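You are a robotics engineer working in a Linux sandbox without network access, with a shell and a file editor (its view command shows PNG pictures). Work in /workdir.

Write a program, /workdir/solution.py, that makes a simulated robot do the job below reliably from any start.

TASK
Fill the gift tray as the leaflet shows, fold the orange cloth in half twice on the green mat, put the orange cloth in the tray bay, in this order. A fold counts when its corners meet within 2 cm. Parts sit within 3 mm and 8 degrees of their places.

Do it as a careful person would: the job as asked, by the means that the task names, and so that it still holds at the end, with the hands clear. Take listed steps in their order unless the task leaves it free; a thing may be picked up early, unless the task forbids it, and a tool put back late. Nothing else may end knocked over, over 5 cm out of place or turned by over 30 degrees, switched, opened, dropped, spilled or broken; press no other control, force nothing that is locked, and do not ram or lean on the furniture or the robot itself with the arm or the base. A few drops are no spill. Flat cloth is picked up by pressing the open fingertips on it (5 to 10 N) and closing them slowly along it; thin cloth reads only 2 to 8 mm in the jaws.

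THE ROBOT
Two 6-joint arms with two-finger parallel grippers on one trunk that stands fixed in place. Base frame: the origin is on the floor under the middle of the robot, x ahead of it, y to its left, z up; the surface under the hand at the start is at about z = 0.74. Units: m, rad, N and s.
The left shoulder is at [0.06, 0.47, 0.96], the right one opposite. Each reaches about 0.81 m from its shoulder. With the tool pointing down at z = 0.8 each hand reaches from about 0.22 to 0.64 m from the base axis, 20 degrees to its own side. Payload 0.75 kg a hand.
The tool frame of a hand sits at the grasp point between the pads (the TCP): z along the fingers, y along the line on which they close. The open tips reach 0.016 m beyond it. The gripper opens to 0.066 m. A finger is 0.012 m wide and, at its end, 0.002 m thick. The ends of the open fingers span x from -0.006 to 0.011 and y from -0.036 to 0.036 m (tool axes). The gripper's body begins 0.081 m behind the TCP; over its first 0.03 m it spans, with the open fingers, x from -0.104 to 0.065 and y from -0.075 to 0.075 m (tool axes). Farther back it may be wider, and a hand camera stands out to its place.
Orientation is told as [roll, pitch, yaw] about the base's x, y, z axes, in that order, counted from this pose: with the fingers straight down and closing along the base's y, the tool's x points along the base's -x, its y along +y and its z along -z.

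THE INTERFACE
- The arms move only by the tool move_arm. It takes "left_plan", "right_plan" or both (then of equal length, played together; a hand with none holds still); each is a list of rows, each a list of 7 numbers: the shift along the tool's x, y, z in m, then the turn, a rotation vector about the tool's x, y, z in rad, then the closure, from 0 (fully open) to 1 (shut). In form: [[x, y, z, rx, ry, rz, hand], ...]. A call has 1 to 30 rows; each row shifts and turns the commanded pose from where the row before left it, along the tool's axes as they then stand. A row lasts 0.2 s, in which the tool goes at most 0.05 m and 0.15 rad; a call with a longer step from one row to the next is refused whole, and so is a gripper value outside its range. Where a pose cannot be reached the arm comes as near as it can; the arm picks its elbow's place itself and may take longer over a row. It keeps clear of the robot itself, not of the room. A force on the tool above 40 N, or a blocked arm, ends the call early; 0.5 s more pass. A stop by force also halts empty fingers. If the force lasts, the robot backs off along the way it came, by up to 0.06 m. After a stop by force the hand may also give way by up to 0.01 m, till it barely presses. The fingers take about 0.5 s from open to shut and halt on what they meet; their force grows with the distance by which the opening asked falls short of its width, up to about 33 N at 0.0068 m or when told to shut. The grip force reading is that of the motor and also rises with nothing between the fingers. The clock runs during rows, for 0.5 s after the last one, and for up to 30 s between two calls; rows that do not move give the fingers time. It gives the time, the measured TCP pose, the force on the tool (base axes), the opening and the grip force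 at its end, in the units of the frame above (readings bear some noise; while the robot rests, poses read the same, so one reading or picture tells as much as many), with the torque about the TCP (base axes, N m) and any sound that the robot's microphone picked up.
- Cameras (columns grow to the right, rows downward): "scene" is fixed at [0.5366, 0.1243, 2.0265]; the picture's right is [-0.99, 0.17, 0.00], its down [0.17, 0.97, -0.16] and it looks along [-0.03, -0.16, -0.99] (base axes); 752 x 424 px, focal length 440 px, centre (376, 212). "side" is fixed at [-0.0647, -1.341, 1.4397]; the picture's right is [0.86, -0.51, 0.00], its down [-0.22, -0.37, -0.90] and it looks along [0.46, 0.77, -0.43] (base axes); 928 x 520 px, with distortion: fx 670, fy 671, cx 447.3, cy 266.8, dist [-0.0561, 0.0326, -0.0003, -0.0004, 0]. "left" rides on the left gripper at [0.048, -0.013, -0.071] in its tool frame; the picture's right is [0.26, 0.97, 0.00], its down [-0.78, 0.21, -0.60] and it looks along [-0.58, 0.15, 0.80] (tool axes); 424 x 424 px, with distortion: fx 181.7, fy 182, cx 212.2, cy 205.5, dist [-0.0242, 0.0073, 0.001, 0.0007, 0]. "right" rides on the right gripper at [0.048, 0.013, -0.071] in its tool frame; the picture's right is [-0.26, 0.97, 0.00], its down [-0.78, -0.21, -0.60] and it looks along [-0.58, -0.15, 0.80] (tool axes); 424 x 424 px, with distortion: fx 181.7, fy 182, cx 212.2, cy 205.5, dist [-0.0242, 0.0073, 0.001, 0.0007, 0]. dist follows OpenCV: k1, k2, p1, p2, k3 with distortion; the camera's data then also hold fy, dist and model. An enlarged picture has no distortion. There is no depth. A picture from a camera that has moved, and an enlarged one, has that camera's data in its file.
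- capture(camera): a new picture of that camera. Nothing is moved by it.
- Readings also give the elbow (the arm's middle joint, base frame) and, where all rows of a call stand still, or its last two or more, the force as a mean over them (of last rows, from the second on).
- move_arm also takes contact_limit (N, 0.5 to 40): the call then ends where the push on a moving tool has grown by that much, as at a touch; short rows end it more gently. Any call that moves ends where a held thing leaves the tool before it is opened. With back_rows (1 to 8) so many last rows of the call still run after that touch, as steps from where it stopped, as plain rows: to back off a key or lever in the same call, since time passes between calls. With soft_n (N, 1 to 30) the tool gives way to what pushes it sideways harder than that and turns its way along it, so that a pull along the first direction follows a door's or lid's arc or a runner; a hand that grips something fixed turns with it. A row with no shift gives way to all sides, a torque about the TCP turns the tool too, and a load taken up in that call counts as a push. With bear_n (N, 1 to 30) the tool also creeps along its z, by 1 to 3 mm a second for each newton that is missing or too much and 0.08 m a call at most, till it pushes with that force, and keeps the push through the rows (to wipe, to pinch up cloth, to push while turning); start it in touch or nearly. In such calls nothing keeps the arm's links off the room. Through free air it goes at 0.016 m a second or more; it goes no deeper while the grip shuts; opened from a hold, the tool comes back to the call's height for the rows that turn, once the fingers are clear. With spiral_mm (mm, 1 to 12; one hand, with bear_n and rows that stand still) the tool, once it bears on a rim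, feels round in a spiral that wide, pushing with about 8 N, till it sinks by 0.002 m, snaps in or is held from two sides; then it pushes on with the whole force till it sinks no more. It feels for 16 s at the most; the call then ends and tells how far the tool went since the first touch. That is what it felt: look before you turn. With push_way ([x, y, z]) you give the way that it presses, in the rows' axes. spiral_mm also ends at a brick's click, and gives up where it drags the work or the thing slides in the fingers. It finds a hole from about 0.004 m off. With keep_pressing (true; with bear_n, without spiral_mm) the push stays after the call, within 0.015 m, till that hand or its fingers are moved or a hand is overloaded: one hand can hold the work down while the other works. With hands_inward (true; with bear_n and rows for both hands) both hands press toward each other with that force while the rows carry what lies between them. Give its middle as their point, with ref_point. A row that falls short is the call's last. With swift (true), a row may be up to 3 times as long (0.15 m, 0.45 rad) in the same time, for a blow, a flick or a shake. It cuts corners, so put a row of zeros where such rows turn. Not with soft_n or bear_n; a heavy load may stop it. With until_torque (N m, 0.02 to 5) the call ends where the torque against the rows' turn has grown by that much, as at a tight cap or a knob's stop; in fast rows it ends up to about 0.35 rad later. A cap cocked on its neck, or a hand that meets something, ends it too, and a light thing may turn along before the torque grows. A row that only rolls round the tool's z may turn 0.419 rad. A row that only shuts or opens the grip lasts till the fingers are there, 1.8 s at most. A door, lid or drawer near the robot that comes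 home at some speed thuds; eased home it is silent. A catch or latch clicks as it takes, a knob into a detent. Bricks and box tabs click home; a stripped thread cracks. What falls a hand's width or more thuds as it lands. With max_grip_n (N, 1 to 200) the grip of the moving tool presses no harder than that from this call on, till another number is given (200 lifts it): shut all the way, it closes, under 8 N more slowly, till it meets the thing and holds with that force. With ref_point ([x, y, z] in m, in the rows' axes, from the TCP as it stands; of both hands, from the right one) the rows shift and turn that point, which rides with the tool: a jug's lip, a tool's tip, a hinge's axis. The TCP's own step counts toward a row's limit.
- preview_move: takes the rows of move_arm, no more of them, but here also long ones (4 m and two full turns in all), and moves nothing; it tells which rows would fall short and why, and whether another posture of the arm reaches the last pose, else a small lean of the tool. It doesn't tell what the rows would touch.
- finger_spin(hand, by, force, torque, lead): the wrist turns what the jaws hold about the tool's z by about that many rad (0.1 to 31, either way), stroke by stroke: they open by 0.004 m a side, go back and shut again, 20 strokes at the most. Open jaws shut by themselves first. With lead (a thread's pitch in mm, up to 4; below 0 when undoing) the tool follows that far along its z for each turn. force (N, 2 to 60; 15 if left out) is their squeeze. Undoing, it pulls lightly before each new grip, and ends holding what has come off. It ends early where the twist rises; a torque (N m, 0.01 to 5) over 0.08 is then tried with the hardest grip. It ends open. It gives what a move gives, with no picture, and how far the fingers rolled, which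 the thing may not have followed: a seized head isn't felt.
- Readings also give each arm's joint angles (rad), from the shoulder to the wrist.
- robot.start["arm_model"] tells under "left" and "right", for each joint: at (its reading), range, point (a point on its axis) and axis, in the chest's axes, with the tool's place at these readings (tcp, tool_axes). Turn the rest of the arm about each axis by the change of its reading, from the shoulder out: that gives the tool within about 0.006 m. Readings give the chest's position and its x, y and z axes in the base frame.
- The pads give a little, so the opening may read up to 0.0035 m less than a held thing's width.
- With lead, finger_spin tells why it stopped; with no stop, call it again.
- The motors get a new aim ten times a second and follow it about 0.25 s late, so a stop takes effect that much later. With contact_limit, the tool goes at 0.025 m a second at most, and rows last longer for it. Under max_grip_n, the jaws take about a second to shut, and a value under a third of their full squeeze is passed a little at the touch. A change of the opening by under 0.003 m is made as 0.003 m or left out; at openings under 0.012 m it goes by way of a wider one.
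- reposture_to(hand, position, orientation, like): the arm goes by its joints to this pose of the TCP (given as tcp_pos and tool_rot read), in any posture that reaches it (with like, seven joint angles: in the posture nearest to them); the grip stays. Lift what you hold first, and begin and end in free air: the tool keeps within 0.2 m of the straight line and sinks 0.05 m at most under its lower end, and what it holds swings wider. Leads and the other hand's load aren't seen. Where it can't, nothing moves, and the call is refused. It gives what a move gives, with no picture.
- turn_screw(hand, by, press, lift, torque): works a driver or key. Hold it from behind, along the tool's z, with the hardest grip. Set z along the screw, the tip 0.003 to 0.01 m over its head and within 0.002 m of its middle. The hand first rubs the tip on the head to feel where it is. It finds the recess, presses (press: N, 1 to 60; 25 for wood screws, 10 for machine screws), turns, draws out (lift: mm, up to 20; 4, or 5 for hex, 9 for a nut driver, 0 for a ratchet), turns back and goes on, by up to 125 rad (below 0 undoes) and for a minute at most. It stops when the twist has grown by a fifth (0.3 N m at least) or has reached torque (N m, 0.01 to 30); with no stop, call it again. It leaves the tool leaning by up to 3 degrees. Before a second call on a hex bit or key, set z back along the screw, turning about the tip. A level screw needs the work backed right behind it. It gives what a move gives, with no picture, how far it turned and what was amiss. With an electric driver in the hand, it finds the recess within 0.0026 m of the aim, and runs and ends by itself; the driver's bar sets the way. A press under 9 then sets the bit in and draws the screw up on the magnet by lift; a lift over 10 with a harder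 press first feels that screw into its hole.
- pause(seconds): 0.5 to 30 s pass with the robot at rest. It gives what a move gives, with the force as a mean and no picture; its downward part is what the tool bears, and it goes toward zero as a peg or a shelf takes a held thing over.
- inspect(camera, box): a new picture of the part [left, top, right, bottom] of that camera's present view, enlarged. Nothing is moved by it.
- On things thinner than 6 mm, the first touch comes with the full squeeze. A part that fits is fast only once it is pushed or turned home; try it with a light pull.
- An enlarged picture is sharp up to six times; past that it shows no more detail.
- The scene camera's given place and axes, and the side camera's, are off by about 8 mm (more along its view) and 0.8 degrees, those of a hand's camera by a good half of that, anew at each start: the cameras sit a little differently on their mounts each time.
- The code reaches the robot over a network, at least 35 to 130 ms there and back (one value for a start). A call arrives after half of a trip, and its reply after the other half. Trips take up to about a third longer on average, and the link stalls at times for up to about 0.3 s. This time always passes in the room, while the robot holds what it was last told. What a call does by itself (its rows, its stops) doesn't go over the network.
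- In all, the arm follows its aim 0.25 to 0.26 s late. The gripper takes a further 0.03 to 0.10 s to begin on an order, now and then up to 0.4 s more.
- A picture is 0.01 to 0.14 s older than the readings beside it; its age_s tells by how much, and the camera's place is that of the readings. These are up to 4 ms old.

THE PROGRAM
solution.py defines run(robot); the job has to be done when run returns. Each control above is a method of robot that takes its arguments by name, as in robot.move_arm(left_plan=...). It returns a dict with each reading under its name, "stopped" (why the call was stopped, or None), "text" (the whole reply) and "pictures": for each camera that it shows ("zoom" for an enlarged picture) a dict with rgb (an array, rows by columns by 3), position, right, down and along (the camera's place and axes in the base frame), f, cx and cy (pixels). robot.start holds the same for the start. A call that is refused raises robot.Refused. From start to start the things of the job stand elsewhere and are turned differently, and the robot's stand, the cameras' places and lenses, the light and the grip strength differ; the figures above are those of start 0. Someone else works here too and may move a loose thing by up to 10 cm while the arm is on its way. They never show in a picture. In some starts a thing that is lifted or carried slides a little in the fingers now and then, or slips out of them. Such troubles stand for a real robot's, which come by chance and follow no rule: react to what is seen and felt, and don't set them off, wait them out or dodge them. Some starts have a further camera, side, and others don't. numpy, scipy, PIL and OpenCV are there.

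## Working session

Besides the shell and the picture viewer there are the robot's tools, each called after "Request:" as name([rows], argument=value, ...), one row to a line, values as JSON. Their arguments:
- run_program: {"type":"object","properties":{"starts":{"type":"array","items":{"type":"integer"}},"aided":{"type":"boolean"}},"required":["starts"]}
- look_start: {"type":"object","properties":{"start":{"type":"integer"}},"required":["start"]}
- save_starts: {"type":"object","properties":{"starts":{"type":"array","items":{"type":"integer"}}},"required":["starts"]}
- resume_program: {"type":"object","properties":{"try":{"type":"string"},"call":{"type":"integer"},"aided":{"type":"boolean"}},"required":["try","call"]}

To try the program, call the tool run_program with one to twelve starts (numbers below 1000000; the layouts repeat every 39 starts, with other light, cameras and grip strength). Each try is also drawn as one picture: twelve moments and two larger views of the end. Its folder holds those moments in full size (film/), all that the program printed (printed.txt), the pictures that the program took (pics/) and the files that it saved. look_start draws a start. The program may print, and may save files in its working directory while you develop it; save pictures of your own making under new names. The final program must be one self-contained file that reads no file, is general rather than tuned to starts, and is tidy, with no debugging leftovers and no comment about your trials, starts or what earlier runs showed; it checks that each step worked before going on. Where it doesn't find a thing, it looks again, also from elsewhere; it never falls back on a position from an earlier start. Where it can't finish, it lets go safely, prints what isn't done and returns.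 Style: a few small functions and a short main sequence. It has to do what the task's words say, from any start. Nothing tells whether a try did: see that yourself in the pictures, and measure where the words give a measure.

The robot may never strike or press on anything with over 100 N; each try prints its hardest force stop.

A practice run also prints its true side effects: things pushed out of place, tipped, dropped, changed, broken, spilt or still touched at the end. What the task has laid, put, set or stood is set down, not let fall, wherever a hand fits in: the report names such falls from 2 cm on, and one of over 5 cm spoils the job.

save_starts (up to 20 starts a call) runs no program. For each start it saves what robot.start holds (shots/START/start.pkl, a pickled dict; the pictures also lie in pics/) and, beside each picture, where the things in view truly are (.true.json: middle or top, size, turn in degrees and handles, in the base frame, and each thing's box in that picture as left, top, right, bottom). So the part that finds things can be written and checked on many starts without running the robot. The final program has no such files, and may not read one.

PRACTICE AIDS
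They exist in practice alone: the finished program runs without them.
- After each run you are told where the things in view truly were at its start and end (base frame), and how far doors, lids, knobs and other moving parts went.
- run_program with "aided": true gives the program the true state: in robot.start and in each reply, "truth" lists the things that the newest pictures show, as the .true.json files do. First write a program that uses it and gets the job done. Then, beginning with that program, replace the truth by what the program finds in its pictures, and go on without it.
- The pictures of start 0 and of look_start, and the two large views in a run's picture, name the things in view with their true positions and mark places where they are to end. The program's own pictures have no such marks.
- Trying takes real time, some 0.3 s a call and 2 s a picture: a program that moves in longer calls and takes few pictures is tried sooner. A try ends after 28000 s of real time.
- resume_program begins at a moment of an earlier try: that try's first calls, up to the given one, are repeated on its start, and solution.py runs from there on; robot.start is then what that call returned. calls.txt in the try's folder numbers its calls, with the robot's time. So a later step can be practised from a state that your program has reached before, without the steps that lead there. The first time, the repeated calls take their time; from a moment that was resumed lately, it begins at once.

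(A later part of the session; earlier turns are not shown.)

```bash
cd /workdir; cat src/a_geom.py
```

```text
import cv2
import numpy as np
from scipy.ndimage import gaussian_filter, map_coordinates
from scipy.optimize import linear_sum_assignment
from scipy.spatial.transform import Rotation

TABLE = 0.74
UP = np.array([0.0, 0.0, 1.0])
MM = 0.001
DEG = np.pi / 180

# Half length, half width, wall, rim height and floor height of the tray.
TRAY_X, TRAY_Y, WALL, RIM, FLOOR = 0.153, 0.122, 0.006, 0.024, 0.005
CLOTH = 0.34
BAY_X, BLOCK_X, WELL_X, WELL_FLOOR = -0.031, 0.085, 0.116, 0.012
# The leaflet's row of wells from left to right: (y on the tray, radius).
WELLS = {"stand": (0.094, 0.0147), "blue jar": (0.053, 0.0197), "bell": (0.0023, 0.0227),
         "green jar": (-0.046, 0.0197), "candlestick": (-0.092, 0.0177)}

# For each part that goes into another: which one, and how high in it its foot rests.
SOCKETS = {"stick": ("stand", 0.022), "candle": ("candlestick", 0.0295)}

# Profiles of the turned parts as (radius, height) in mm.
JAR = [(16.2, 0), (18, 1.8), (18, 32), (16.5, 37.5), (12, 42), (2.6, 44.5), (4.3, 47), (1.7, 51)]
PROFILES = {
    "stand": [(11.2, 0), (13, 2), (13, 30), (11.3, 34)],
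    "blue jar": JAR,
    "green jar": JAR,
    "bell": [(20, 0), (21, 1), (21, 2.5), (19, 6.5), (17.3, 14), (14.5, 29), (12, 34), (5.6, 38.5),
             (6.7, 50), (6.7, 74), (4, 79)],
    "candlestick": [(15, 0), (16, 1), (16, 3.5), (5.6, 9), (5.6, 22), (13, 27), (13, 43), (14, 45), (14, 46)],
    "candle": [(9, 0), (10, 1), (10, 45.5), (1.5, 51)],
    "stick": [(5, 0), (6, 1), (6, 30), (3, 36)],
}


# ---------------------------------------------------------------- poses

def pose(position=(0, 0, 0), rotvec=(0, 0, 0)):
    T = np.eye(4)
    T[:3, :3] = cv2.Rodrigues(np.array(rotvec, float))[0]
    T[:3, 3] = position
    return T


def nudge(v):
    """The pose of a six-vector: a shift and a rotation vector."""
    return pose(v[:3], v[3:])


def six(T):
    return np.r_[T[:3, 3], Rotation.from_matrix(T[:3, :3]).as_rotvec()]


def inv(T):
    out = np.eye(4)
    out[:3, :3] = T[:3, :3].T
    out[:3, 3] = -T[:3, 3] @ T[:3, :3]
    return out


def carry(T, points):
    return np.asarray(points) @ T[:3, :3].T + T[:3, 3]


def unit(v):
    return v / np.maximum(np.linalg.norm(v, axis=-1, keepdims=True), 1e-12)


def tool_pose(position, yaw=0.0, tilt=0.0, roll=0.0):
    """Fingers down, the camera's side facing away from yaw, the tips leaning toward yaw by tilt."""
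    T = np.eye(4)
    T[:3, :3] = Rotation.from_euler("xyz", [roll, -tilt, yaw]).as_matrix() @ np.diag([-1.0, 1, -1])
    T[:3, 3] = position
    return T


TIP = pose((0.0035, 0, 0.017))


def tip_pose(position, yaw=0.0, tilt=0.0, roll=0.0):
    """The tool's pose with the middle between its fingertips at position."""
    return tool_pose(position, yaw, tilt, roll) @ inv(TIP)


def stance(T):
    """The fingertips' position, yaw, tilt and roll of a tool pose."""
    roll, pitch, yaw = Rotation.from_matrix(T[:3, :3] * (-1, 1, -1)).as_euler("xyz")
    return np.r_[(T @ TIP)[:3, 3], yaw, -pitch, roll]


def shifted(T, by):
    return pose(by) @ T


def circle(radius, z, n=48):
    a = np.linspace(0, 2 * np.pi, n + 1)
    return np.c_[radius * np.cos(a), radius * np.sin(a), np.full(n + 1, z)]


# ---------------------------------------------------------------- pictures

class View:
    """One picture with its lens; stated is the camera's pose as the robot tells it."""

    def __init__(self, picture):
        self.rgb = np.asarray(picture["rgb"])
        self.size = np.array(self.rgb.shape[1::-1])
        self.focal = np.array([picture["f"], picture.get("fy", picture["f"])])
        self.centre = np.array([picture["cx"], picture["cy"]])
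        self.dist = np.array(picture.get("dist", np.zeros(5)), float)
        self.stated = pose(picture["position"])
        axes = np.column_stack([picture[k] for k in ("right", "down", "along")])
        self.stated[:3, :3] = Rotation.from_matrix(axes).as_matrix()
        self.smooth = cv2.GaussianBlur(self.rgb.astype(np.float32), (0, 0), 0.7)

    def project(self, points):
        """Pixels of points in the camera's frame."""
        xy = np.clip(points[..., :2] / np.maximum(points[..., 2:], 1e-3), -3, 3)
        x, y = xy[..., 0], xy[..., 1]
        k1, k2, p1, p2, k3 = self.dist
        r = x * x + y * y
        bent = xy * (1 + r * (k1 + r * (k2 + r * k3)))[..., None]
        bent += np.stack([2 * p1 * x * y + p2 * (r + 2 * x * x), p1 * (r + 2 * y * y) + 2 * p2 * x * y], -1)
        return self.centre + self.focal * bent

    def shows(self, pixels, margin=2):
        return ((pixels > margin) & (pixels < self.size - margin)).all(-1)

    def colours(self, pixels):
        at = [pixels[..., 1] - 0.5, pixels[..., 0] - 0.5]
        return np.stack([map_coordinates(self.smooth[..., c], at, order=1, mode="nearest") for c in range(3)], -1)

    def edge_profiles(self, pixels, normals, contrast, offsets):
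        """Along each normal: how surely the wanted kind of edge is there (0 to 1), and how steep it is."""
        line = pixels[:, None] + offsets[None, :, None] * normals[:, None]
        inner, outer = self.colours(line - normals[:, None]), self.colours(line + normals[:, None])
        change = np.log(inner + 12) - np.log(outer + 12)
        light = change.mean(-1)
        any_hue = np.sqrt(((change - light[..., None]) ** 2).sum(-1) * 2 + 0.05 * light ** 2)
        strength = np.where(contrast.any(1)[:, None], (change * contrast[:, None]).sum(-1), any_hue)
        sure = np.clip((strength - 0.05) / 0.17, 0, 1) * self.shows(line)
        return sure, np.linalg.norm(inner - outer, axis=-1)


def is_black(rgb):
    return (rgb.max(-1) < 70) & (np.ptp(rgb, axis=-1) < 16)


# ---------------------------------------------------------------- models of what is seen

# How the log colour falls across an edge, from its left to its right as seen from outside the body.
ANY, WARM, PALE, DARK, HOLLOW = (0, 0, 0), (1, -1, 0), (-1, 1, 0), (-0.3, -0.3, -0.3), (-1.6, 0, 0)


def chain(points, contrast):
    """Rows (start, end, contrast) for the edges along a line of points."""
    points = np.asarray(points, float)
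    return np.c_[points[:-1], points[1:], np.tile(contrast, (len(points) - 1, 1))]


def ray_points(eye, points, axis, levels):
    """Where the rays from eye through the points cross the levels, and how far along that is."""
    way = points - eye
    t = (levels[None] - eye[axis]) / np.where(abs(way[:, axis]) < 1e-9, 1e-9, way[:, axis])[:, None]
    return eye + t[..., None] * way[:, None], t


class Part:
    """A turned part on the table, or riding on a carrier: the fingers, the tray or another part."""

    def __init__(self, name):
        self.name, self.keys, self.carrier, self.seat = name, [name], None, None
        self.radii, self.heights = np.array(PROFILES[name], float).T * MM
        self.radius, self.height = self.radii.max(), self.heights[-1]
        self.levels = np.unique(np.r_[self.heights, np.arange(0, self.height, 0.002)])

    def put(self, belief, carrier, seat, sigma):
        self.carrier, self.seat = carrier, seat
        self.keys = [self.name] + (carrier.keys if carrier else [])
        belief.reset(self.name, 0, sigma)

    def pose(self, state):
        own = self.seat @ nudge(np.r_[state[self.name], 0])
        return self.carrier.pose(state) @ own if self.carrier else own

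    def edges(self, eye):
        rows = [chain(circle(r, z), ANY) for r, z in zip(self.radii, self.heights)]
        heading, away = np.arctan2(eye[1], eye[0]), max(np.hypot(*eye[:2]), 1e-6)
        for i, slope in enumerate(np.diff(self.radii) / np.diff(self.heights)):
            grazing = (self.radii[i] + slope * (eye[2] - self.heights[i])) / away
            for a in (heading + np.arccos(grazing) * np.array([-1, 1]) if abs(grazing) < 1 else []):
                r, z = self.radii[i:i + 2], self.heights[i:i + 2]
                rows.append(chain(np.c_[r * np.cos(a), r * np.sin(a), z], ANY))
        rows = np.vstack(rows)
        return rows[~self.hides(eye, (rows[:, :3] + rows[:, 3:6]) / 2, -0.15 * MM, np.inf)]

    def hides(self, eye, points, margin=0.001, reach=1.0):
        at, t = ray_points(eye, points, 2, self.levels)
        inside = np.hypot(at[..., 0], at[..., 1]) < np.interp(self.levels, self.heights, self.radii) + margin
        return (inside & (t > 0) & (t < reach)).any(1)


class Tray:
    keys = ["tray"]

    def pose(self, state):
        x, y, yaw = state["tray"]
        return pose((x, y, TABLE), UP * yaw)

    def edges(self, eye):
        rows = [chain(circle(r, RIM) + (WELL_X, y, 0), HOLLOW) for y, r in WELLS.values()]
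        for out in np.array([(1.0, 0, 0), (0, 1, 0), (-1, 0, 0), (0, -1, 0)]):
            along = np.cross(UP, out)
            half, length = abs(out) @ (TRAY_X, TRAY_Y, 0), abs(along) @ (TRAY_X, TRAY_Y, 0)
            line = np.linspace(-1, 1, 31)[:, None] * along * (length - 0.012)
            outer, inner = line + out * half, line[::-1] + out * (half - WALL)
            outer[:, 2] = RIM if eye @ out < half else 0
            inner[:, 2] = np.where((eye @ out > half - WALL) | (inner[:, 0] > BLOCK_X), RIM, FLOOR)
            rows += [chain(outer, WARM), chain(inner, PALE)]
        rows = np.vstack(rows)
        low = (rows[:, 2] == FLOOR) | (rows[:, 5] == FLOOR)
        crossing = ray_points(eye, rows[:, :3], 2, np.array([RIM]))[0][:, 0]
        in_bay = (abs(crossing[:, :2] - (BAY_X, 0)) < TRAY_Y - WALL).all(1)
        return rows[~low | (in_bay & (rows[:, 2] == rows[:, 5]))]

    def hides(self, eye, points):
        at = ray_points(eye, points, 2, np.array([RIM]))[0][:, 0]
        return (points[:, 2] < RIM + MM) & (abs(at[:, :2]) < (TRAY_X + MM, TRAY_Y + MM)).all(1)


class Oblong:
    """A flat rectangle on the table, with the numbers x, y, yaw and its two half sides."""
    CORNERS = np.array([(-1.0, 1, 0), (-1, -1, 0), (1, -1, 0), (1, 1, 0)])

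    def __init__(self, name, contrast, height):
        self.keys, self.height = [name], height
        self.rows = np.vstack([chain(np.linspace(a, b, 40), contrast)
                               for a, b in zip(self.CORNERS, np.roll(self.CORNERS, -1, 0))])

    def pose(self, state):
        x, y, yaw, a, b = state[self.keys[0]]
        return pose((x, y, TABLE + self.height), UP * yaw) @ np.diag([a, b, 1, 1])

    def edges(self, eye):
        return self.rows


class Sheet:
    """The cloth's outline: a ring of points, with the numbers x, y, yaw and how far each point is off its place."""

    def __init__(self, belief, place, ring, sigma, play):
        self.name, self.ring = f"cloth of {len(ring)}", np.array(ring, float)
        belief.reset(self.name, np.r_[place, np.zeros(self.ring.size)], np.r_[sigma, np.full(self.ring.size, play)])
        self.hems = [Hem(self, i) for i in range(len(ring))]

    def points(self, state):
        x, y, yaw, *off = state[self.name]
        flat = self.ring + np.reshape(off, (-1, 2))
        return carry(pose((x, y, TABLE), UP * yaw), np.c_[flat, np.zeros(len(flat))])


class Hem:
    """The cloth's edge from one point of its outline to the next."""
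    ROWS = chain(np.linspace((0.04, 0, 0.002), (0.96, 0, 0.002), 16), WARM)

    def __init__(self, sheet, index):
        self.sheet, self.index, self.keys = sheet, index, [sheet.name]

    def pose(self, state):
        start, end = np.roll(self.sheet.points(state), -self.index, 0)[:2]
        T = pose(start)
        T[:3, 0] = end - start
        return T

    def edges(self, eye):
        return self.ROWS


def in_fingers(points, opening, margin):
    """Which points of the tool's frame lie within margin of a finger."""
    x, y, z = points[..., 0], abs(points[..., 1]) - opening / 2, points[..., 2]
    levels = [-0.081, -0.045, -0.028, -0.015, 0.0175]
    return ((z < 0.0175 + margin) & (z > -0.081)
            & (x > np.interp(z, levels, [-0.026, -0.023, -0.017, -0.0125, -0.0015]) - margin)
            & (x < np.interp(z, levels, [0.026, 0.025, 0.019, 0.015, 0.0085]) + margin)
            & (y > np.interp(z, levels, [0.002, 0.005, 0.004, 0.003, 0.0]) - margin)
            & (y < np.interp(z, levels, [0.042, 0.042, 0.031, 0.015, 0.002]) + margin))


class Fingers:
    """The two fingers as the hand's own camera sees them."""
    keys = []
    OUTLINE = np.array([(15.1, 14.6, -15), (8.4, 0.65, 17.7), (-1.4, 0.1, 16.4), (-21.2, 5.5, -40)]) * MM

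    def __init__(self, hand):
        self.hand = hand

    def pose(self, state):
        return self.hand.true(state)

    def edges(self, eye):
        line = self.OUTLINE + (0, self.hand.opening / 2, 0)
        return np.vstack([chain(line, DARK), chain(line[::-1] * (1, -1, 1), DARK)])

    def hides(self, eye, points):
        at, t = ray_points(eye, points, 2, np.arange(-0.064, 0.0185, 0.0015))
        lean = in_fingers(at, self.hand.opening, 0.0012) & (t > 0) & (t < 1)
        return lean.any(1) | (points[:, 2] < eye[2] + 0.01)


# ---------------------------------------------------------------- fitting models to pictures

class Belief(dict):
    """Named groups of numbers with their joint covariance, updated picture by picture."""

    def __init__(self):
        super().__init__()
        self.slots, self.cov = {}, np.zeros((0, 0))

    def reset(self, name, mean, sigma):
        if name not in self.slots:
            self.slots[name] = len(self.cov) + np.arange(len(sigma))
            self.cov = np.pad(self.cov, (0, len(sigma)))
        slot = self.slots[name]
        self[name] = np.zeros(len(slot)) + mean
        self.cov[slot] = self.cov[:, slot] = 0
        self.cov[slot, slot] = np.square(sigma)

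    def loosen(self, name, sigma):
        self.cov[self.slots[name], self.slots[name]] += np.square(sigma)

    def fade(self, name, kept, sigma):
        """Lets numbers drift back toward zero, with sigma as their spread when all is forgotten."""
        slot = self.slots[name]
        self[name] = self[name] * kept
        self.cov[slot] *= kept
        self.cov[:, slot] *= kept
        self.loosen(name, sigma * np.sqrt(1 - kept ** 2))

    def sigma(self, name):
        return np.sqrt(np.diag(self.cov)[self.slots[name]])

    def modes(self, names):
        """Columns by which all numbers move for independent unit errors in the named ones."""
        rows = np.concatenate([self.slots[n] for n in dict.fromkeys(names)])
        root = np.linalg.cholesky(self.cov[np.ix_(rows, rows)] + 1e-14 * np.eye(len(rows)))
        return np.linalg.solve(root, self.cov[rows]).T

    def shifted(self, change):
        return {name: self[name] + change[slot] for name, slot in self.slots.items()}

    def measure(self, names, miss, sigma):
        """Learns that miss(state), which depends on the named numbers, is zero within sigma."""
        modes = self.modes(names)
        slopes = np.array([miss(self.shifted(1e-3 * mode)) - miss(self) for mode in modes.T]) / 1e-3
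        shared, total = modes @ slopes, slopes @ slopes + sigma ** 2
        self.update(self.shifted(-shared * miss(self) / total))
        self.cov -= np.outer(shared, shared) / total


class Outline:
    """Points along the visible edges of some bodies, and how their pixels move with the modes."""

    def __init__(self, view, camera, bodies, covers, belief, modes, e):
        def placed(e):
            state = belief.shifted(modes @ e)
            to_camera = inv(camera.pose(state))
            return [to_camera @ b.pose(state) for b in bodies]

        state = belief.shifted(modes @ e)
        here = placed(e)
        others = np.array([placed(e + 1e-3 * step) for step in np.eye(len(e))])
        blocks = [(b, inv(b.pose(state)) @ camera.pose(state)) for b in covers]
        columns = []
        for i, (body, T) in enumerate(zip(bodies, here)):
            points, tangents, contrast = self.sample(view, body.edges(inv(T)[:3, 3]), T)
            seen = view.shows(view.project(carry(T, points)), 4)
            for cover, to_cover in blocks:
                if cover is not body:
                    seen[seen] = ~cover.hides(to_cover[:3, 3], carry(to_cover @ T, points[seen]))
            points, tangents, contrast = points[seen], tangents[seen], contrast[seen]
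            pixels = view.project(carry(T, points))
            along = unit(view.project(carry(T, points + 1e-5 * tangents)) - pixels)
            moved = view.project(np.einsum("kij,nj->nki", others[:, i, :3], np.c_[points, np.ones(len(points))]))
            columns.append((pixels, along[:, ::-1] * (-1, 1), contrast, (moved - pixels[:, None]) / 1e-3,
                            np.full(len(points), i)))
        self.pixels, self.normals, self.contrast, motion, self.owner = map(np.concatenate, zip(*columns))
        self.slopes = np.einsum("nki,ni->nk", motion, self.normals)
        self.counts = np.bincount(self.owner, minlength=len(bodies))

    @staticmethod
    def sample(view, rows, T):
        ends = carry(T, rows[:, :6].reshape(-1, 2, 3))
        pixels = view.project(ends)
        useful = (ends[..., 2] > 0.01).all(1) & view.shows(pixels, -view.size.min() / 2).any(1)
        rows, lengths = rows[useful], np.linalg.norm(pixels[useful, 1] - pixels[useful, 0], axis=1)
        total = np.r_[0, np.cumsum(lengths)]
        at = np.interp(np.arange(1, total[-1], max(2.5, total[-1] / 400)), total, np.arange(len(total)))
        rows, way = rows[at.astype(int)], rows[at.astype(int), 3:6] - rows[at.astype(int), :3]
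        return rows[:, :3] + (at % 1)[:, None] * way, unit(way), rows[:, 6:]


def coarse_match(view, outline, e, spread, rng):
    """The best of many random tries round e, drawn ever closer. Gives it and the spread left."""
    reach = int(np.clip(3.5 * np.sqrt((outline.slopes ** 2).sum(1).max()) * spread, 5, 70))
    sure, _ = view.edge_profiles(outline.pixels, outline.normals, outline.contrast, np.arange(-reach, reach + 1.0))
    weights = 1 / np.sqrt(outline.counts[outline.owner] + 30)
    sure = np.pad(sure * weights[:, None], ((0, 0), (1, 1)))
    best, root = np.zeros(len(e)), np.eye(len(e)) * spread
    for _ in range(6):
        tries = best + rng.standard_normal((1200, len(e))) @ root
        blur = max(0.3 * np.sqrt(((outline.slopes @ root.T) ** 2).sum(1).mean()), 0.7)
        soft = gaussian_filter(sure, (0, blur), mode="constant") * np.sqrt(1 + (blur / 1.2) ** 2)
        columns = np.clip(np.rint(tries @ outline.slopes.T).astype(int) + reach + 1, 0, 2 * reach + 2)
        score = 3 * np.minimum(soft, weights[:, None])[np.arange(len(sure)), columns].sum(1)
        elite = tries[np.argsort(score - 0.5 * ((e + tries) ** 2).sum(1))[-60:]]
        best = elite.mean(0)
        root = np.linalg.cholesky(np.cov(elite.T) + 0.15 * root.T @ root).T
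    return e + best


def fine_match(view, outline, e, reach):
    """One robust step toward the nearest edges. Gives e, its information, and which points lie on edges."""
    offsets = np.arange(-reach - 0.5, reach + 0.6, 0.5)
    sure, steep = view.edge_profiles(outline.pixels, outline.normals, outline.contrast, offsets)
    peak = np.zeros(steep.shape, bool)
    peak[:, 1:-1] = (steep[:, 1:-1] >= steep[:, :-2]) & (steep[:, 1:-1] > steep[:, 2:])
    merit = peak * sure * steep ** 0.5 * np.exp(-0.5 * (offsets / reach) ** 2)
    rows, k = np.arange(len(merit)), merit.argmax(1).clip(1, len(offsets) - 2)
    a, b, c = steep[rows, k - 1], steep[rows, k], steep[rows, k + 1]
    found = offsets[k] + 0.25 * np.clip((a - c) / np.minimum(a - 2 * b + c, -1e-6), -1, 1)
    trust = (merit[rows, k] > 0) * sure[rows, k] / (0.6 ** 2 * (1 + outline.counts[outline.owner] / 25))
    step = np.zeros(len(e))
    for scale in np.geomspace(reach, max(0.6, reach / 4), 5):
        weighted = outline.slopes.T * trust / (1 + ((found - outline.slopes @ step) / scale) ** 2)
        information = np.eye(len(e)) + weighted @ outline.slopes
        step = np.linalg.solve(information, weighted @ found - e)
    return e + step, information, (trust > 0) & (sure[rows, k] > 0.3) & (abs(found - outline.slopes @ step) < 1.5)


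class Fit:
    """Matches bodies to a view. support tells the share of each outline that lies on edges; keep() adopts it."""

    def __init__(self, belief, view, camera, bodies, covers=(), search=1.0):
        self.belief, self.modes = belief, belief.modes(camera.keys + [k for b in bodies for k in b.keys])
        self.e, self.information = np.zeros(self.modes.shape[1]), np.eye(self.modes.shape[1])
        self.support, self.counts = dict.fromkeys(bodies, 0.0), dict.fromkeys(bodies, 0)
        rng = np.random.default_rng(0)
        for spread, reach in ((1.2 * search, 0), (0.4 * search, 0), (0, 5), (0, 3), (0, 2)):
            self.outline = outline = Outline(view, camera, bodies, covers, belief, self.modes, self.e)
            if len(outline.pixels) < 8:
                return
            if reach:
                self.e, self.information, self.on_edge = fine_match(view, outline, self.e, reach)
            elif np.sqrt((outline.slopes ** 2).sum(1).mean()) * spread > 1.5:
                self.e = coarse_match(view, outline, self.e, spread, rng)
        hits = np.bincount(outline.owner, self.on_edge, len(bodies))
        counts = np.bincount(outline.owner, self.on_edge | ~is_black(view.colours(outline.pixels)), len(bodies))
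        self.support, self.counts = dict(zip(bodies, hits / np.maximum(counts, 1))), dict(zip(bodies, counts))

    def state(self):
        return self.belief.shifted(self.modes @ self.e)

    def keep(self):
        self.belief.update(self.state())
        self.belief.cov -= self.modes @ (np.eye(len(self.e)) - np.linalg.inv(self.information)) @ self.modes.T
```

```bash
cd /workdir; cat src/b_arm.py src/c_chart.py src/d_bench.py
```

```text
# ---------------------------------------------------------------- arms

JOINTS = [0, 1, 3, 4, 5, 6]
# Half the way by which each joint's command can move before friction lets the joint follow,
# and how that and the joint's droop grow for each metre that the wrist is out from the shoulder.
PLAY = np.array([0.14, 0, 0.38, 0.25, 0.3, 0.2]) * DEG
MORE_PLAY, DROOP = np.outer((1.57, 2.5), np.eye(6)[1]) * DEG
SAG = np.array([0.0012] * 3 + [0.3 * DEG] * 3)
JAWS, REACH = 0.066, 0.597


def between(start, goal, step=0.03, count=1):
    """Tool poses that take the fingertips straight to goal and ease into it. Only short turns pass the back."""
    a, b = stance(start), stance(goal)
    if np.linalg.norm(six(inv(start) @ goal)[3:]) < 80 * DEG:
        b[3] = np.unwrap([a[3], b[3]])[1]
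    steps = max(np.linalg.norm((b - a)[:3]) / step, np.linalg.norm((b - a)[3:]) / 0.12)
    shares = np.linspace(0, 1, int(max(count, np.ceil(steps))) + 1)[1:]
    eased = np.r_[shares[:-1], 1 - shares[0] / 3, 1] if step > 0.02 else shares
    return [tip_pose(s[:3], *s[3:]) for s in a + eased[:, None] * (b - a)]


class Arm:
    """One arm with its hand and camera. Goals are true poses; the belief holds how the readings err."""

    def __init__(self, robot, belief, side):
        self.robot, self.belief, self.side = robot, belief, side
        model, chest = robot.start["arm_model"][side], np.array(robot.start["chest position"])
        self.rest, self.limits = np.array(model["at"])[JOINTS], np.array(model["range"])[JOINTS]
        self.pivots, self.axes = np.array(model["point"])[JOINTS] + chest, unit(np.array(model["axis"])[JOINTS])
        self.home = pose(model["tcp"] + chest, Rotation.from_matrix(np.transpose(model["tool_axes"])).as_rotvec())
        self.shoulder = self.pivots[1]
        self.keys = [f"{side} {what}" for what in ("joints", "tool", "sag", "mount", "base")]
        belief.reset(self.keys[0], 0, np.array([1, 1, 1, 2.5, 2.5, 2.5]) * DEG)
        belief.reset(self.keys[1], 0, [0.002] * 3 + [0.4 * DEG] * 3)
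        belief.reset(self.keys[2], 0, SAG)
        belief.reset(self.keys[3], 0, [0.005] * 3 + [0.4 * DEG] * 3)
        belief.reset(self.keys[4], 0, [0.004, 0.004, 0.003])
        self.fingers = Fingers(self)
        self.q, self.slack, self.closure = self.rest, np.zeros(6), 0.0
        self.read(robot.start)
        self.aim = self.q
        self.mount = inv(self.forward(self.q)[0]) @ View(robot.start["pictures"][side]).stated

    def forward(self, q):
        """The tool's pose and Jacobian at these joint angles."""
        T, pivots, axes = np.eye(4), [], []
        for pivot, axis, angle in zip(self.pivots, self.axes, q - self.rest):
            pivots.append(carry(T, pivot))
            axes.append(T[:3, :3] @ axis)
            turn = pose(rotvec=axis * angle)
            turn[:3, 3] = pivot - turn[:3, :3] @ pivot
            T = T @ turn
        T = T @ self.home
        return T, np.hstack([np.cross(axes, T[:3, 3] - pivots), axes]).T

    def solve(self, goal, q):
        for _ in range(25):
            T, J = self.forward(q)
            miss = np.r_[goal[:3, 3] - T[:3, 3], cv2.Rodrigues(goal[:3, :3] @ T[:3, :3].T)[0].ravel()]
            if abs(miss).max() < 1e-5:
                break
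            step = np.linalg.solve(J.T @ J + 1e-6 * np.eye(6), J.T @ miss)
            q = np.clip(q + step / max(1, abs(step).max() / 0.4), *self.limits.T)
        return q

    def comfortable(self, T):
        """Joint angles from which solve finds the elbow-up posture for T."""
        heading = np.arctan2(*(self.wrist(T) - self.shoulder)[1::-1])
        return np.array([heading, 0.45, 1.5, 0, 1.2, heading - stance(T)[3]])

    def wrist(self, T):
        return carry(T @ inv(self.home), self.pivots[4])

    def stretch(self, T):
        """How far the wrist is from the shoulder with the tool at T."""
        return np.linalg.norm(self.wrist(T) - self.shoulder)

    def reach(self, T):
        return np.hypot(*(self.wrist(T) - self.shoulder)[:2])

    def true(self, state=None):
        joints, tool, sag, _, base = ((state or self.belief)[k] for k in self.keys)
        return shifted(self.forward(self.q + joints)[0] @ nudge(tool + sag), base)

    def tip(self):
        return (self.true() @ TIP)[:3, 3]

    def pose(self, state):
        """Where the hand's camera truly is."""
        return self.true(state) @ self.mount @ nudge(state[self.keys[3]])

    def read(self, reply):
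        roll, pitch, yaw = reply[f"{self.side}_tool_rot"]
        self.arrive(tool_pose(reply[f"{self.side}_tcp_pos"], yaw, -pitch, roll),
                    np.array(reply[f"{self.side}_joint angles"])[JOINTS])
        self.opening = reply[f"{self.side}_grip_width"]
        self.force = np.array(reply[f"{self.side}_contact_force"])

    def arrive(self, reading, near):
        before, self.q = self.q, self.solve(reading, near)
        self.belief.fade(self.keys[2], np.exp(-np.linalg.norm(self.q - before) / 0.7), SAG)
        return self.q - before

    def look(self, box=None):
        if box is None:
            view = View(self.robot.capture(camera=self.side)["pictures"][self.side])
        else:
            view = View(self.robot.inspect(camera=self.side, box=[int(v) for v in box])["pictures"]["zoom"])
        self.arrive(view.stated @ inv(self.mount), self.q)
        return view

    def rows(self, path, closures):
        """Rows that lead the true tool along the path, each joint's command ahead by its play."""
        joints, tool, sag, _, base = (self.belief[k] for k in self.keys)
        q, aim, rows = self.q, self.forward(self.aim)[0], []
        bias = self.aim - self.q - self.slack + DROOP * self.reach(self.true())
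        for goal, closure in zip(path, np.broadcast_to(closures, len(path))):
            goal = shifted(goal, -base) @ inv(nudge(tool + sag))
            goal = shifted(goal, -max(self.stretch(goal) - REACH, 0) * unit(self.wrist(goal) - self.shoulder))
            before, q = q, self.solve(goal, q + joints) - joints
            loose = PLAY + MORE_PLAY * self.reach(goal)
            self.slack = np.clip(self.slack + 6 * (q - before), -loose, loose)
            self.aim = q + bias + self.slack - DROOP * self.reach(goal)
            row = six(inv(aim) @ self.forward(self.aim)[0])
            row /= max(1, np.linalg.norm(row[:3]) / 0.049, np.linalg.norm(row[3:]) / 0.148)
            aim = aim @ nudge(row)
            rows.append([*map(float, row), float(closure)])
        self.aim, self.closure = self.solve(aim, self.aim), rows[-1][6]
        return rows

    def still(self, closures):
        """Rows that only work the jaws."""
        self.closure = float(closures[-1])
        return [[0.0] * 6 + [float(c)] for c in closures]

    def go(self, goal, closure=None, step=0.03, **options):
        return self.follow(between(self.true(), goal, step), closure, **options)

    def follow(self, path, closure=None, **options):
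        return play({self: self.rows(path, self.closure if closure is None else closure)}, **options)

    def feel_table(self, goal):
        """Sets a fingertip on the bare table at goal, and learns its height from that."""
        ends = [(x, y * self.opening / 2, 0.017) for x in (-0.0015, 0.0085) for y in (-1, 1)]

        def height(state):
            return carry(self.true(state), ends)[:, 2].min() - TABLE

        self.go(shifted(goal, UP * (TABLE + 0.008 - carry(goal, ends)[:, 2].min())), step=0.012)
        h0 = height(self.belief)
        play({self: self.still([self.closure] * 8)}, bear_n=2)
        log('* feel', self.side, mm([h0, height(self.belief)]), self.force)
        if abs(height(self.belief)) < 0.012:
            self.belief.measure(self.keys, height, 0.001)

    def come_down(self, goal):
        """Backs off and comes down on the goal with a run-up in every joint, as they stick and jump from rest."""
        tip = (goal @ TIP)[:3, 3]
        out = unit((tip - self.shoulder) * (1, 1, 0))
        lean = (2.5 * np.cross(out, UP) + 1.5 * out) * DEG
        self.follow([pose(tip + UP * 0.01 * share, lean * share) @ pose(-tip) @ goal for share in (1, 1, 0.5, 0, 0, 0)])


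def play(plans, **options):
    """Plays the rows of one or both arms. Tells whether all of them ran."""
    arms = list(plans)
    for first in range(0, len(plans[arms[0]]), 30):
        reply = arms[0].robot.move_arm(**{f"{a.side}_plan": plans[a][first:first + 30] for a in arms}, **options)
        cut_short = bool(reply["stopped"]) or "out of reach" in reply["text"]
        for arm in arms:
            arm.read(reply)
            if cut_short or "bear_n" in options:
                arm.aim, arm.slack = arm.q, np.zeros(6)
        if cut_short:
            return False
    return True


def together(*ways, closure=None, step=0.03):
    """Takes arms along their ways in step with each other. Each way maps the arms to their next poses."""
    paths = {arm: [arm.true()] for arm in ways[0]}
    for way in ways:
        count = max(len(between(paths[arm][-1], way[arm], step)) for arm in paths)
        for arm, path in paths.items():
            path += between(path[-1], way[arm], step, count)
    return play({arm: arm.rows(path[1:], arm.closure if closure is None else closure) for arm, path in paths.items()})


def work_jaws(arms, opening, rows=3, **options):
    """Opens or shuts the jaws of arms at rest."""
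    return play({arm: arm.still(np.linspace(arm.closure, 1 - opening / JAWS, rows + 1)[1:]) for arm in arms}, **options)


class Overhead:
    """The fixed camera above the table."""
    keys = ["scene"]

    def __init__(self, robot, belief):
        self.robot, self.first = robot, View(robot.start["pictures"]["scene"])
        belief.reset("scene", 0, [0.008, 0.008, 0.016] + [0.8 * DEG] * 3)

    def pose(self, state):
        return self.first.stated @ nudge(state["scene"])

    def look(self, box=None):
        if box is None:
            return View(self.robot.capture(camera="scene")["pictures"]["scene"])
        return View(self.robot.inspect(camera="scene", box=[int(v) for v in box])["pictures"]["zoom"])


def box_round(view, camera, points, margin=4):
    """The part of the camera's view that holds these points."""
    pixels = view.project(carry(inv(camera), points))
    low = np.clip(pixels.min(0) - margin, 0, view.size - 24)
    return np.r_[low, np.clip(pixels.max(0) + margin, low + 24, view.size)]


# ---------------------------------------------------------------- finding things by their colours

TINTS = {"stand": (0.68, 0.12), "blue jar": (0.0, 1.0), "bell": (0.63, -0.68), "green jar": (-0.4, -0.3),
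         "candlestick": (0.72, -0.68), "candle": (0.5, 0.27), "stick": (0.68, -0.1)}


class Chart:
    """A view laid out flat on a level: rows run along x, columns along y."""

    def __init__(self, view, camera, low, high, step, level=TABLE):
        x, y = np.meshgrid(np.arange(low[0], high[0], step), np.arange(low[1], high[1], step), indexing="ij")
        self.step, self.eye, self.points = step, camera[:3, 3], np.dstack([x, y, np.full(x.shape, level)])
        pixels = view.project(carry(inv(camera), self.points))
        self.seen = view.shows(pixels)
        self.rgb = view.colours(pixels) * self.seen[..., None]

    def cleaned(self, mask, narrowest, gaps=0.0):
        """The mask with small gaps closed and narrow strips left out."""
        mask = mask.astype(np.uint8)
        for kind, width in ((cv2.MORPH_CLOSE, gaps), (cv2.MORPH_OPEN, narrowest)):
            mask = cv2.morphologyEx(mask, kind, np.ones((int(width / self.step) | 1,) * 2))
        return mask

    def largest(self, mask, narrowest, gaps=0.0):
        """The points of the cleaned mask's largest patch."""
        count, labels, stats, _ = cv2.connectedComponentsWithStats(self.cleaned(mask, narrowest, gaps))
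        return self.points[labels == 1 + stats[1:, 4].argmax()] if count > 1 else np.zeros((0, 3))

    def tints(self):
        """The logs of red to green and of blue to green, counted from those of the mat."""
        logs = np.log(self.rgb + 8)
        tints = logs[..., ::2] - logs[..., 1:2]
        return (tints - np.median(tints[is_green(self.rgb)], 0)) * self.seen[..., None]

    def likeness(self, part, tile=40):
        """For each point, how much the picture looks as if the part stood there (up to 1)."""
        tints, reach = self.tints(), int(0.07 / self.step)
        own = np.exp(-((tints - TINTS[part.name]) ** 2).sum(-1) / 0.25)
        own *= np.clip(np.linalg.norm(tints, axis=-1) / 0.15 - 0.7, 0, 1)
        out, own = np.zeros(own.shape), np.pad(own, reach).astype(np.float32)
        grid = np.moveaxis(np.mgrid[-reach:reach + 1, -reach:reach + 1], 0, -1) * self.step
        for i, j in np.ndindex(*np.ceil(np.array(out.shape) / tile).astype(int)):
            rows, columns = slice(i * tile, (i + 1) * tile), slice(j * tile, (j + 1) * tile)
            window = own[i * tile:(i + 1) * tile + 2 * reach, j * tile:(j + 1) * tile + 2 * reach]
            if window[reach // 2:-reach // 2, reach // 2:-reach // 2].max() > 0.5:
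                away = self.points[rows, columns].mean((0, 1)) - self.eye
                gap = np.full(grid.shape[:2], 1.0)
                for z in part.levels[::2]:
                    grown = away[2] / (away[2] + z)
                    radius = np.interp(z, part.heights, part.radii) * grown
                    gap = np.minimum(gap, np.hypot(*np.moveaxis(grid - away[:2] * (grown - 1), -1, 0)) - radius)
                inside, ring = gap < 0, (gap > MM) & (gap < 4.5 * MM)
                shape = (inside / inside.sum() - ring / ring.sum()).astype(np.float32)
                out[rows, columns] = cv2.matchTemplate(window, shape, cv2.TM_CCORR)
        return out


def is_green(rgb):
    return (rgb[..., 1] > 1.25 * rgb[..., 0] + 3) & (rgb[..., 1] > 1.05 * rgb[..., 2])


def is_crimson(rgb):
    return (rgb[..., 0] > 1.7 * rgb[..., 1] + 8) & (rgb[..., 2] > 0.75 * rgb[..., 1])


def is_vivid(rgb):
    return rgb[..., 0] > 2 * rgb[..., 1:].min(-1) + 8


def is_warm(rgb):
    return (rgb[..., 0] > 0.97 * rgb[..., 1]) & (rgb[..., 0] > 1.25 * rgb[..., 2] + 28)


def is_orange(rgb):
    return is_warm(rgb) & (rgb[..., 1] > 1.5 * rgb[..., 2] + 8)


def rectangle_round(points):
    """x, y, yaw and half sides of the smallest rectangle round the points, with the yaw nearest to 0."""
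    centre, sides, degrees = cv2.minAreaRect((points[:, :2] / MM).astype(np.float32))
    quarters = round(degrees / 90)
    return np.r_[np.array(centre) * MM, (degrees - 90 * quarters) * DEG, np.roll(sides, quarters) * MM / 2]


def spot_parts(chart, parts, taken):
    """Where the parts stand in a chart: the clearest spots, shared out so that all fit best."""
    points = chart.points.reshape(-1, 3)
    maps = np.array([chart.likeness(part).ravel() for part in parts])
    for point in taken:
        maps[:, np.linalg.norm((points - point)[:, :2], axis=1) < 0.024] = 0
    scores, places = [], []
    for _ in range(len(parts) + 3):
        away = np.linalg.norm(points - points[maps.max(0).argmax()], axis=1)
        scores.append(maps[:, away < 0.012].max(1))
        places.append(points[away < 0.012][maps[:, away < 0.012].argmax(1)])
        maps[:, away < 0.022] = 0
    spots, owners = linear_sum_assignment(np.square(scores), maximize=True)
    return {parts[j]: places[i][j] for i, j in zip(spots, owners) if scores[i][j] > 0.45}


# ---------------------------------------------------------------- the table and all that is on it

PARKED = {"left": tool_pose((0.25, 0.45, 1.0), -30 * DEG), "right": tool_pose((0.24, -0.62, 1.0))}
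ON_TABLE = [0.05, 0.05, 1e-4, 1e-3, 1e-3]


class Trouble(Exception):
    """A step that could not be done."""


class Bench:
    """The robot, what it believes, and its ways of looking."""

    def __init__(self, robot):
        self.robot, self.belief = robot, Belief()
        self.left, self.right = self.arms = [Arm(robot, self.belief, side) for side in ("left", "right")]
        self.overhead = Overhead(robot, self.belief)
        self.tray, self.mat = Tray(), Oblong("mat", PALE, 0)
        self.parts = {name: Part(name) for name in PROFILES}
        self.leaflet, self.doubted = None, set()
        for arm in self.arms:
            Fit(self.belief, View(robot.start["pictures"][arm.side]), arm, [arm.fingers]).keep()

    def where(self, body):
        return body.pose(self.belief)

    def known(self):
        return [part for part in self.parts.values() if part.seat is not None]

    def on_mat(self, points, margin):
        x, y, yaw, *half = self.belief["mat"]
        return (abs(carry(inv(pose((x, y, 0), UP * yaw)), points)[..., :2]) < np.array(half) - margin).all(-1)

    def beyond_tray(self, points):
        """How far the points lie outside the tray, seen from straight above."""
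        return (abs(carry(inv(self.where(self.tray)), points)[..., :2]) - (TRAY_X, TRAY_Y)).max(-1)

    def park(self, *arms):
        together({arm: shifted(arm.true(), UP * max(TABLE + 0.17 - arm.tip()[2], 0)) for arm in arms},
                 {arm: PARKED[arm.side] for arm in arms}, step=0.045)

    def from_above(self, low, high, step, level=TABLE):
        """An enlarged overhead view of this stretch of the table, and its chart."""
        camera = self.overhead.pose(self.belief)
        corners = [(x, y, level) for x in (low[0], high[0]) for y in (low[1], high[1])]
        view = self.overhead.look(box_round(self.overhead.first, camera, corners))
        return view, Chart(view, camera, low, high, step, level)

    def survey(self):
        """Finds the tray, the mat, the leaflet and the loose parts from above."""
        view = self.overhead.look()
        chart = Chart(view, self.overhead.pose(self.belief), (0.15, -0.85), (1.0, 0.85), 0.004)
        lining = chart.largest(is_crimson(chart.rgb), 0.036, 0.012)
        green = chart.largest(is_green(chart.rgb) | is_vivid(chart.rgb), 0.02, 0.012)
        if min(len(lining), len(green)) < 200:
            raise Trouble("the tray and the mat were not found")
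        if "mat" not in self.belief:
            alike = chart.cleaned(is_green(chart.rgb) & (np.linalg.norm(chart.tints(), axis=-1) < 0.15), 0.028)
            green = np.vstack([green, chart.points[alike > 0]])
            self.belief.reset("mat", rectangle_round(green), [0.05, 0.05, 0.1, 0.02, 0.02])
        if "tray" not in self.belief or Fit(self.belief, view, self.overhead, [self.tray]).support[self.tray] < 0.45:
            self.belief.reset("tray", rectangle_round(lining)[:3], [0.05, 0.05, 0.1])
        Fit(self.belief, view, self.overhead, [self.tray, self.mat], [self.tray], search=0).keep()
        self.find_leaflet(chart)
        if any(part.carrier is None for part in self.parts.values()):
            y = self.belief["tray"][1]
            self.find_parts(self.overhead, *self.from_above((0.19, y - 0.15), (0.75, y + 0.42), 0.0015))

    def find_leaflet(self, chart):
        """Notes the near edge of the leaflet's foot as x for each y."""
        pale = (np.linalg.norm(chart.tints() - TINTS["candle"], axis=-1) < 0.3) & self.on_mat(chart.points, 0.015)
        card = chart.largest(pale & (chart.points[..., 0] > self.belief["tray"][0] + 0.18), 0.02, 0.03)
        ys = np.arange(-0.9, 0.9, 0.01)
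        self.leaflet = ys, np.array([card[abs(card[:, 1] - y) < 0.03, 0].min(initial=1.0) for y in ys])

    def find_parts(self, camera, view, chart):
        loose = [part for part in self.parts.values() if part.carrier is None]
        found = spot_parts(chart, loose, [self.where(p)[:3, 3] for p in self.known() if p.carrier is not None])
        for part in loose:
            part.seat = None
        for part, point in found.items():
            in_bay = (abs(carry(inv(self.where(self.tray)), point)[:2] - (BAY_X, 0)) < TRAY_Y).all()
            part.put(self.belief, None, pose(point + UP * FLOOR * in_bay), ON_TABLE)
        bodies = self.known() + [self.tray]
        Fit(self.belief, view, camera, bodies + [self.mat], bodies, search=0).keep()

    def sight(self, arm, hems=()):
        """Looks through the hand's camera and refines all that it sees. Gives the bodies that are not as believed."""
        view = arm.look()
        solid = [self.tray, arm.fingers] + self.known()
        bodies = [*solid, *hems, self.mat]
        fit = Fit(self.belief, view, arm, bodies, solid)
        amiss = [b for b in bodies if fit.counts[b] > 15 and fit.support[b] < 0.35 and b not in (self.mat, arm.fingers)]
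        if amiss:
            fit = Fit(self.belief, view, arm, [b for b in bodies if b not in amiss], solid)
        fit.keep()
        self.last = view, fit
        return amiss
```

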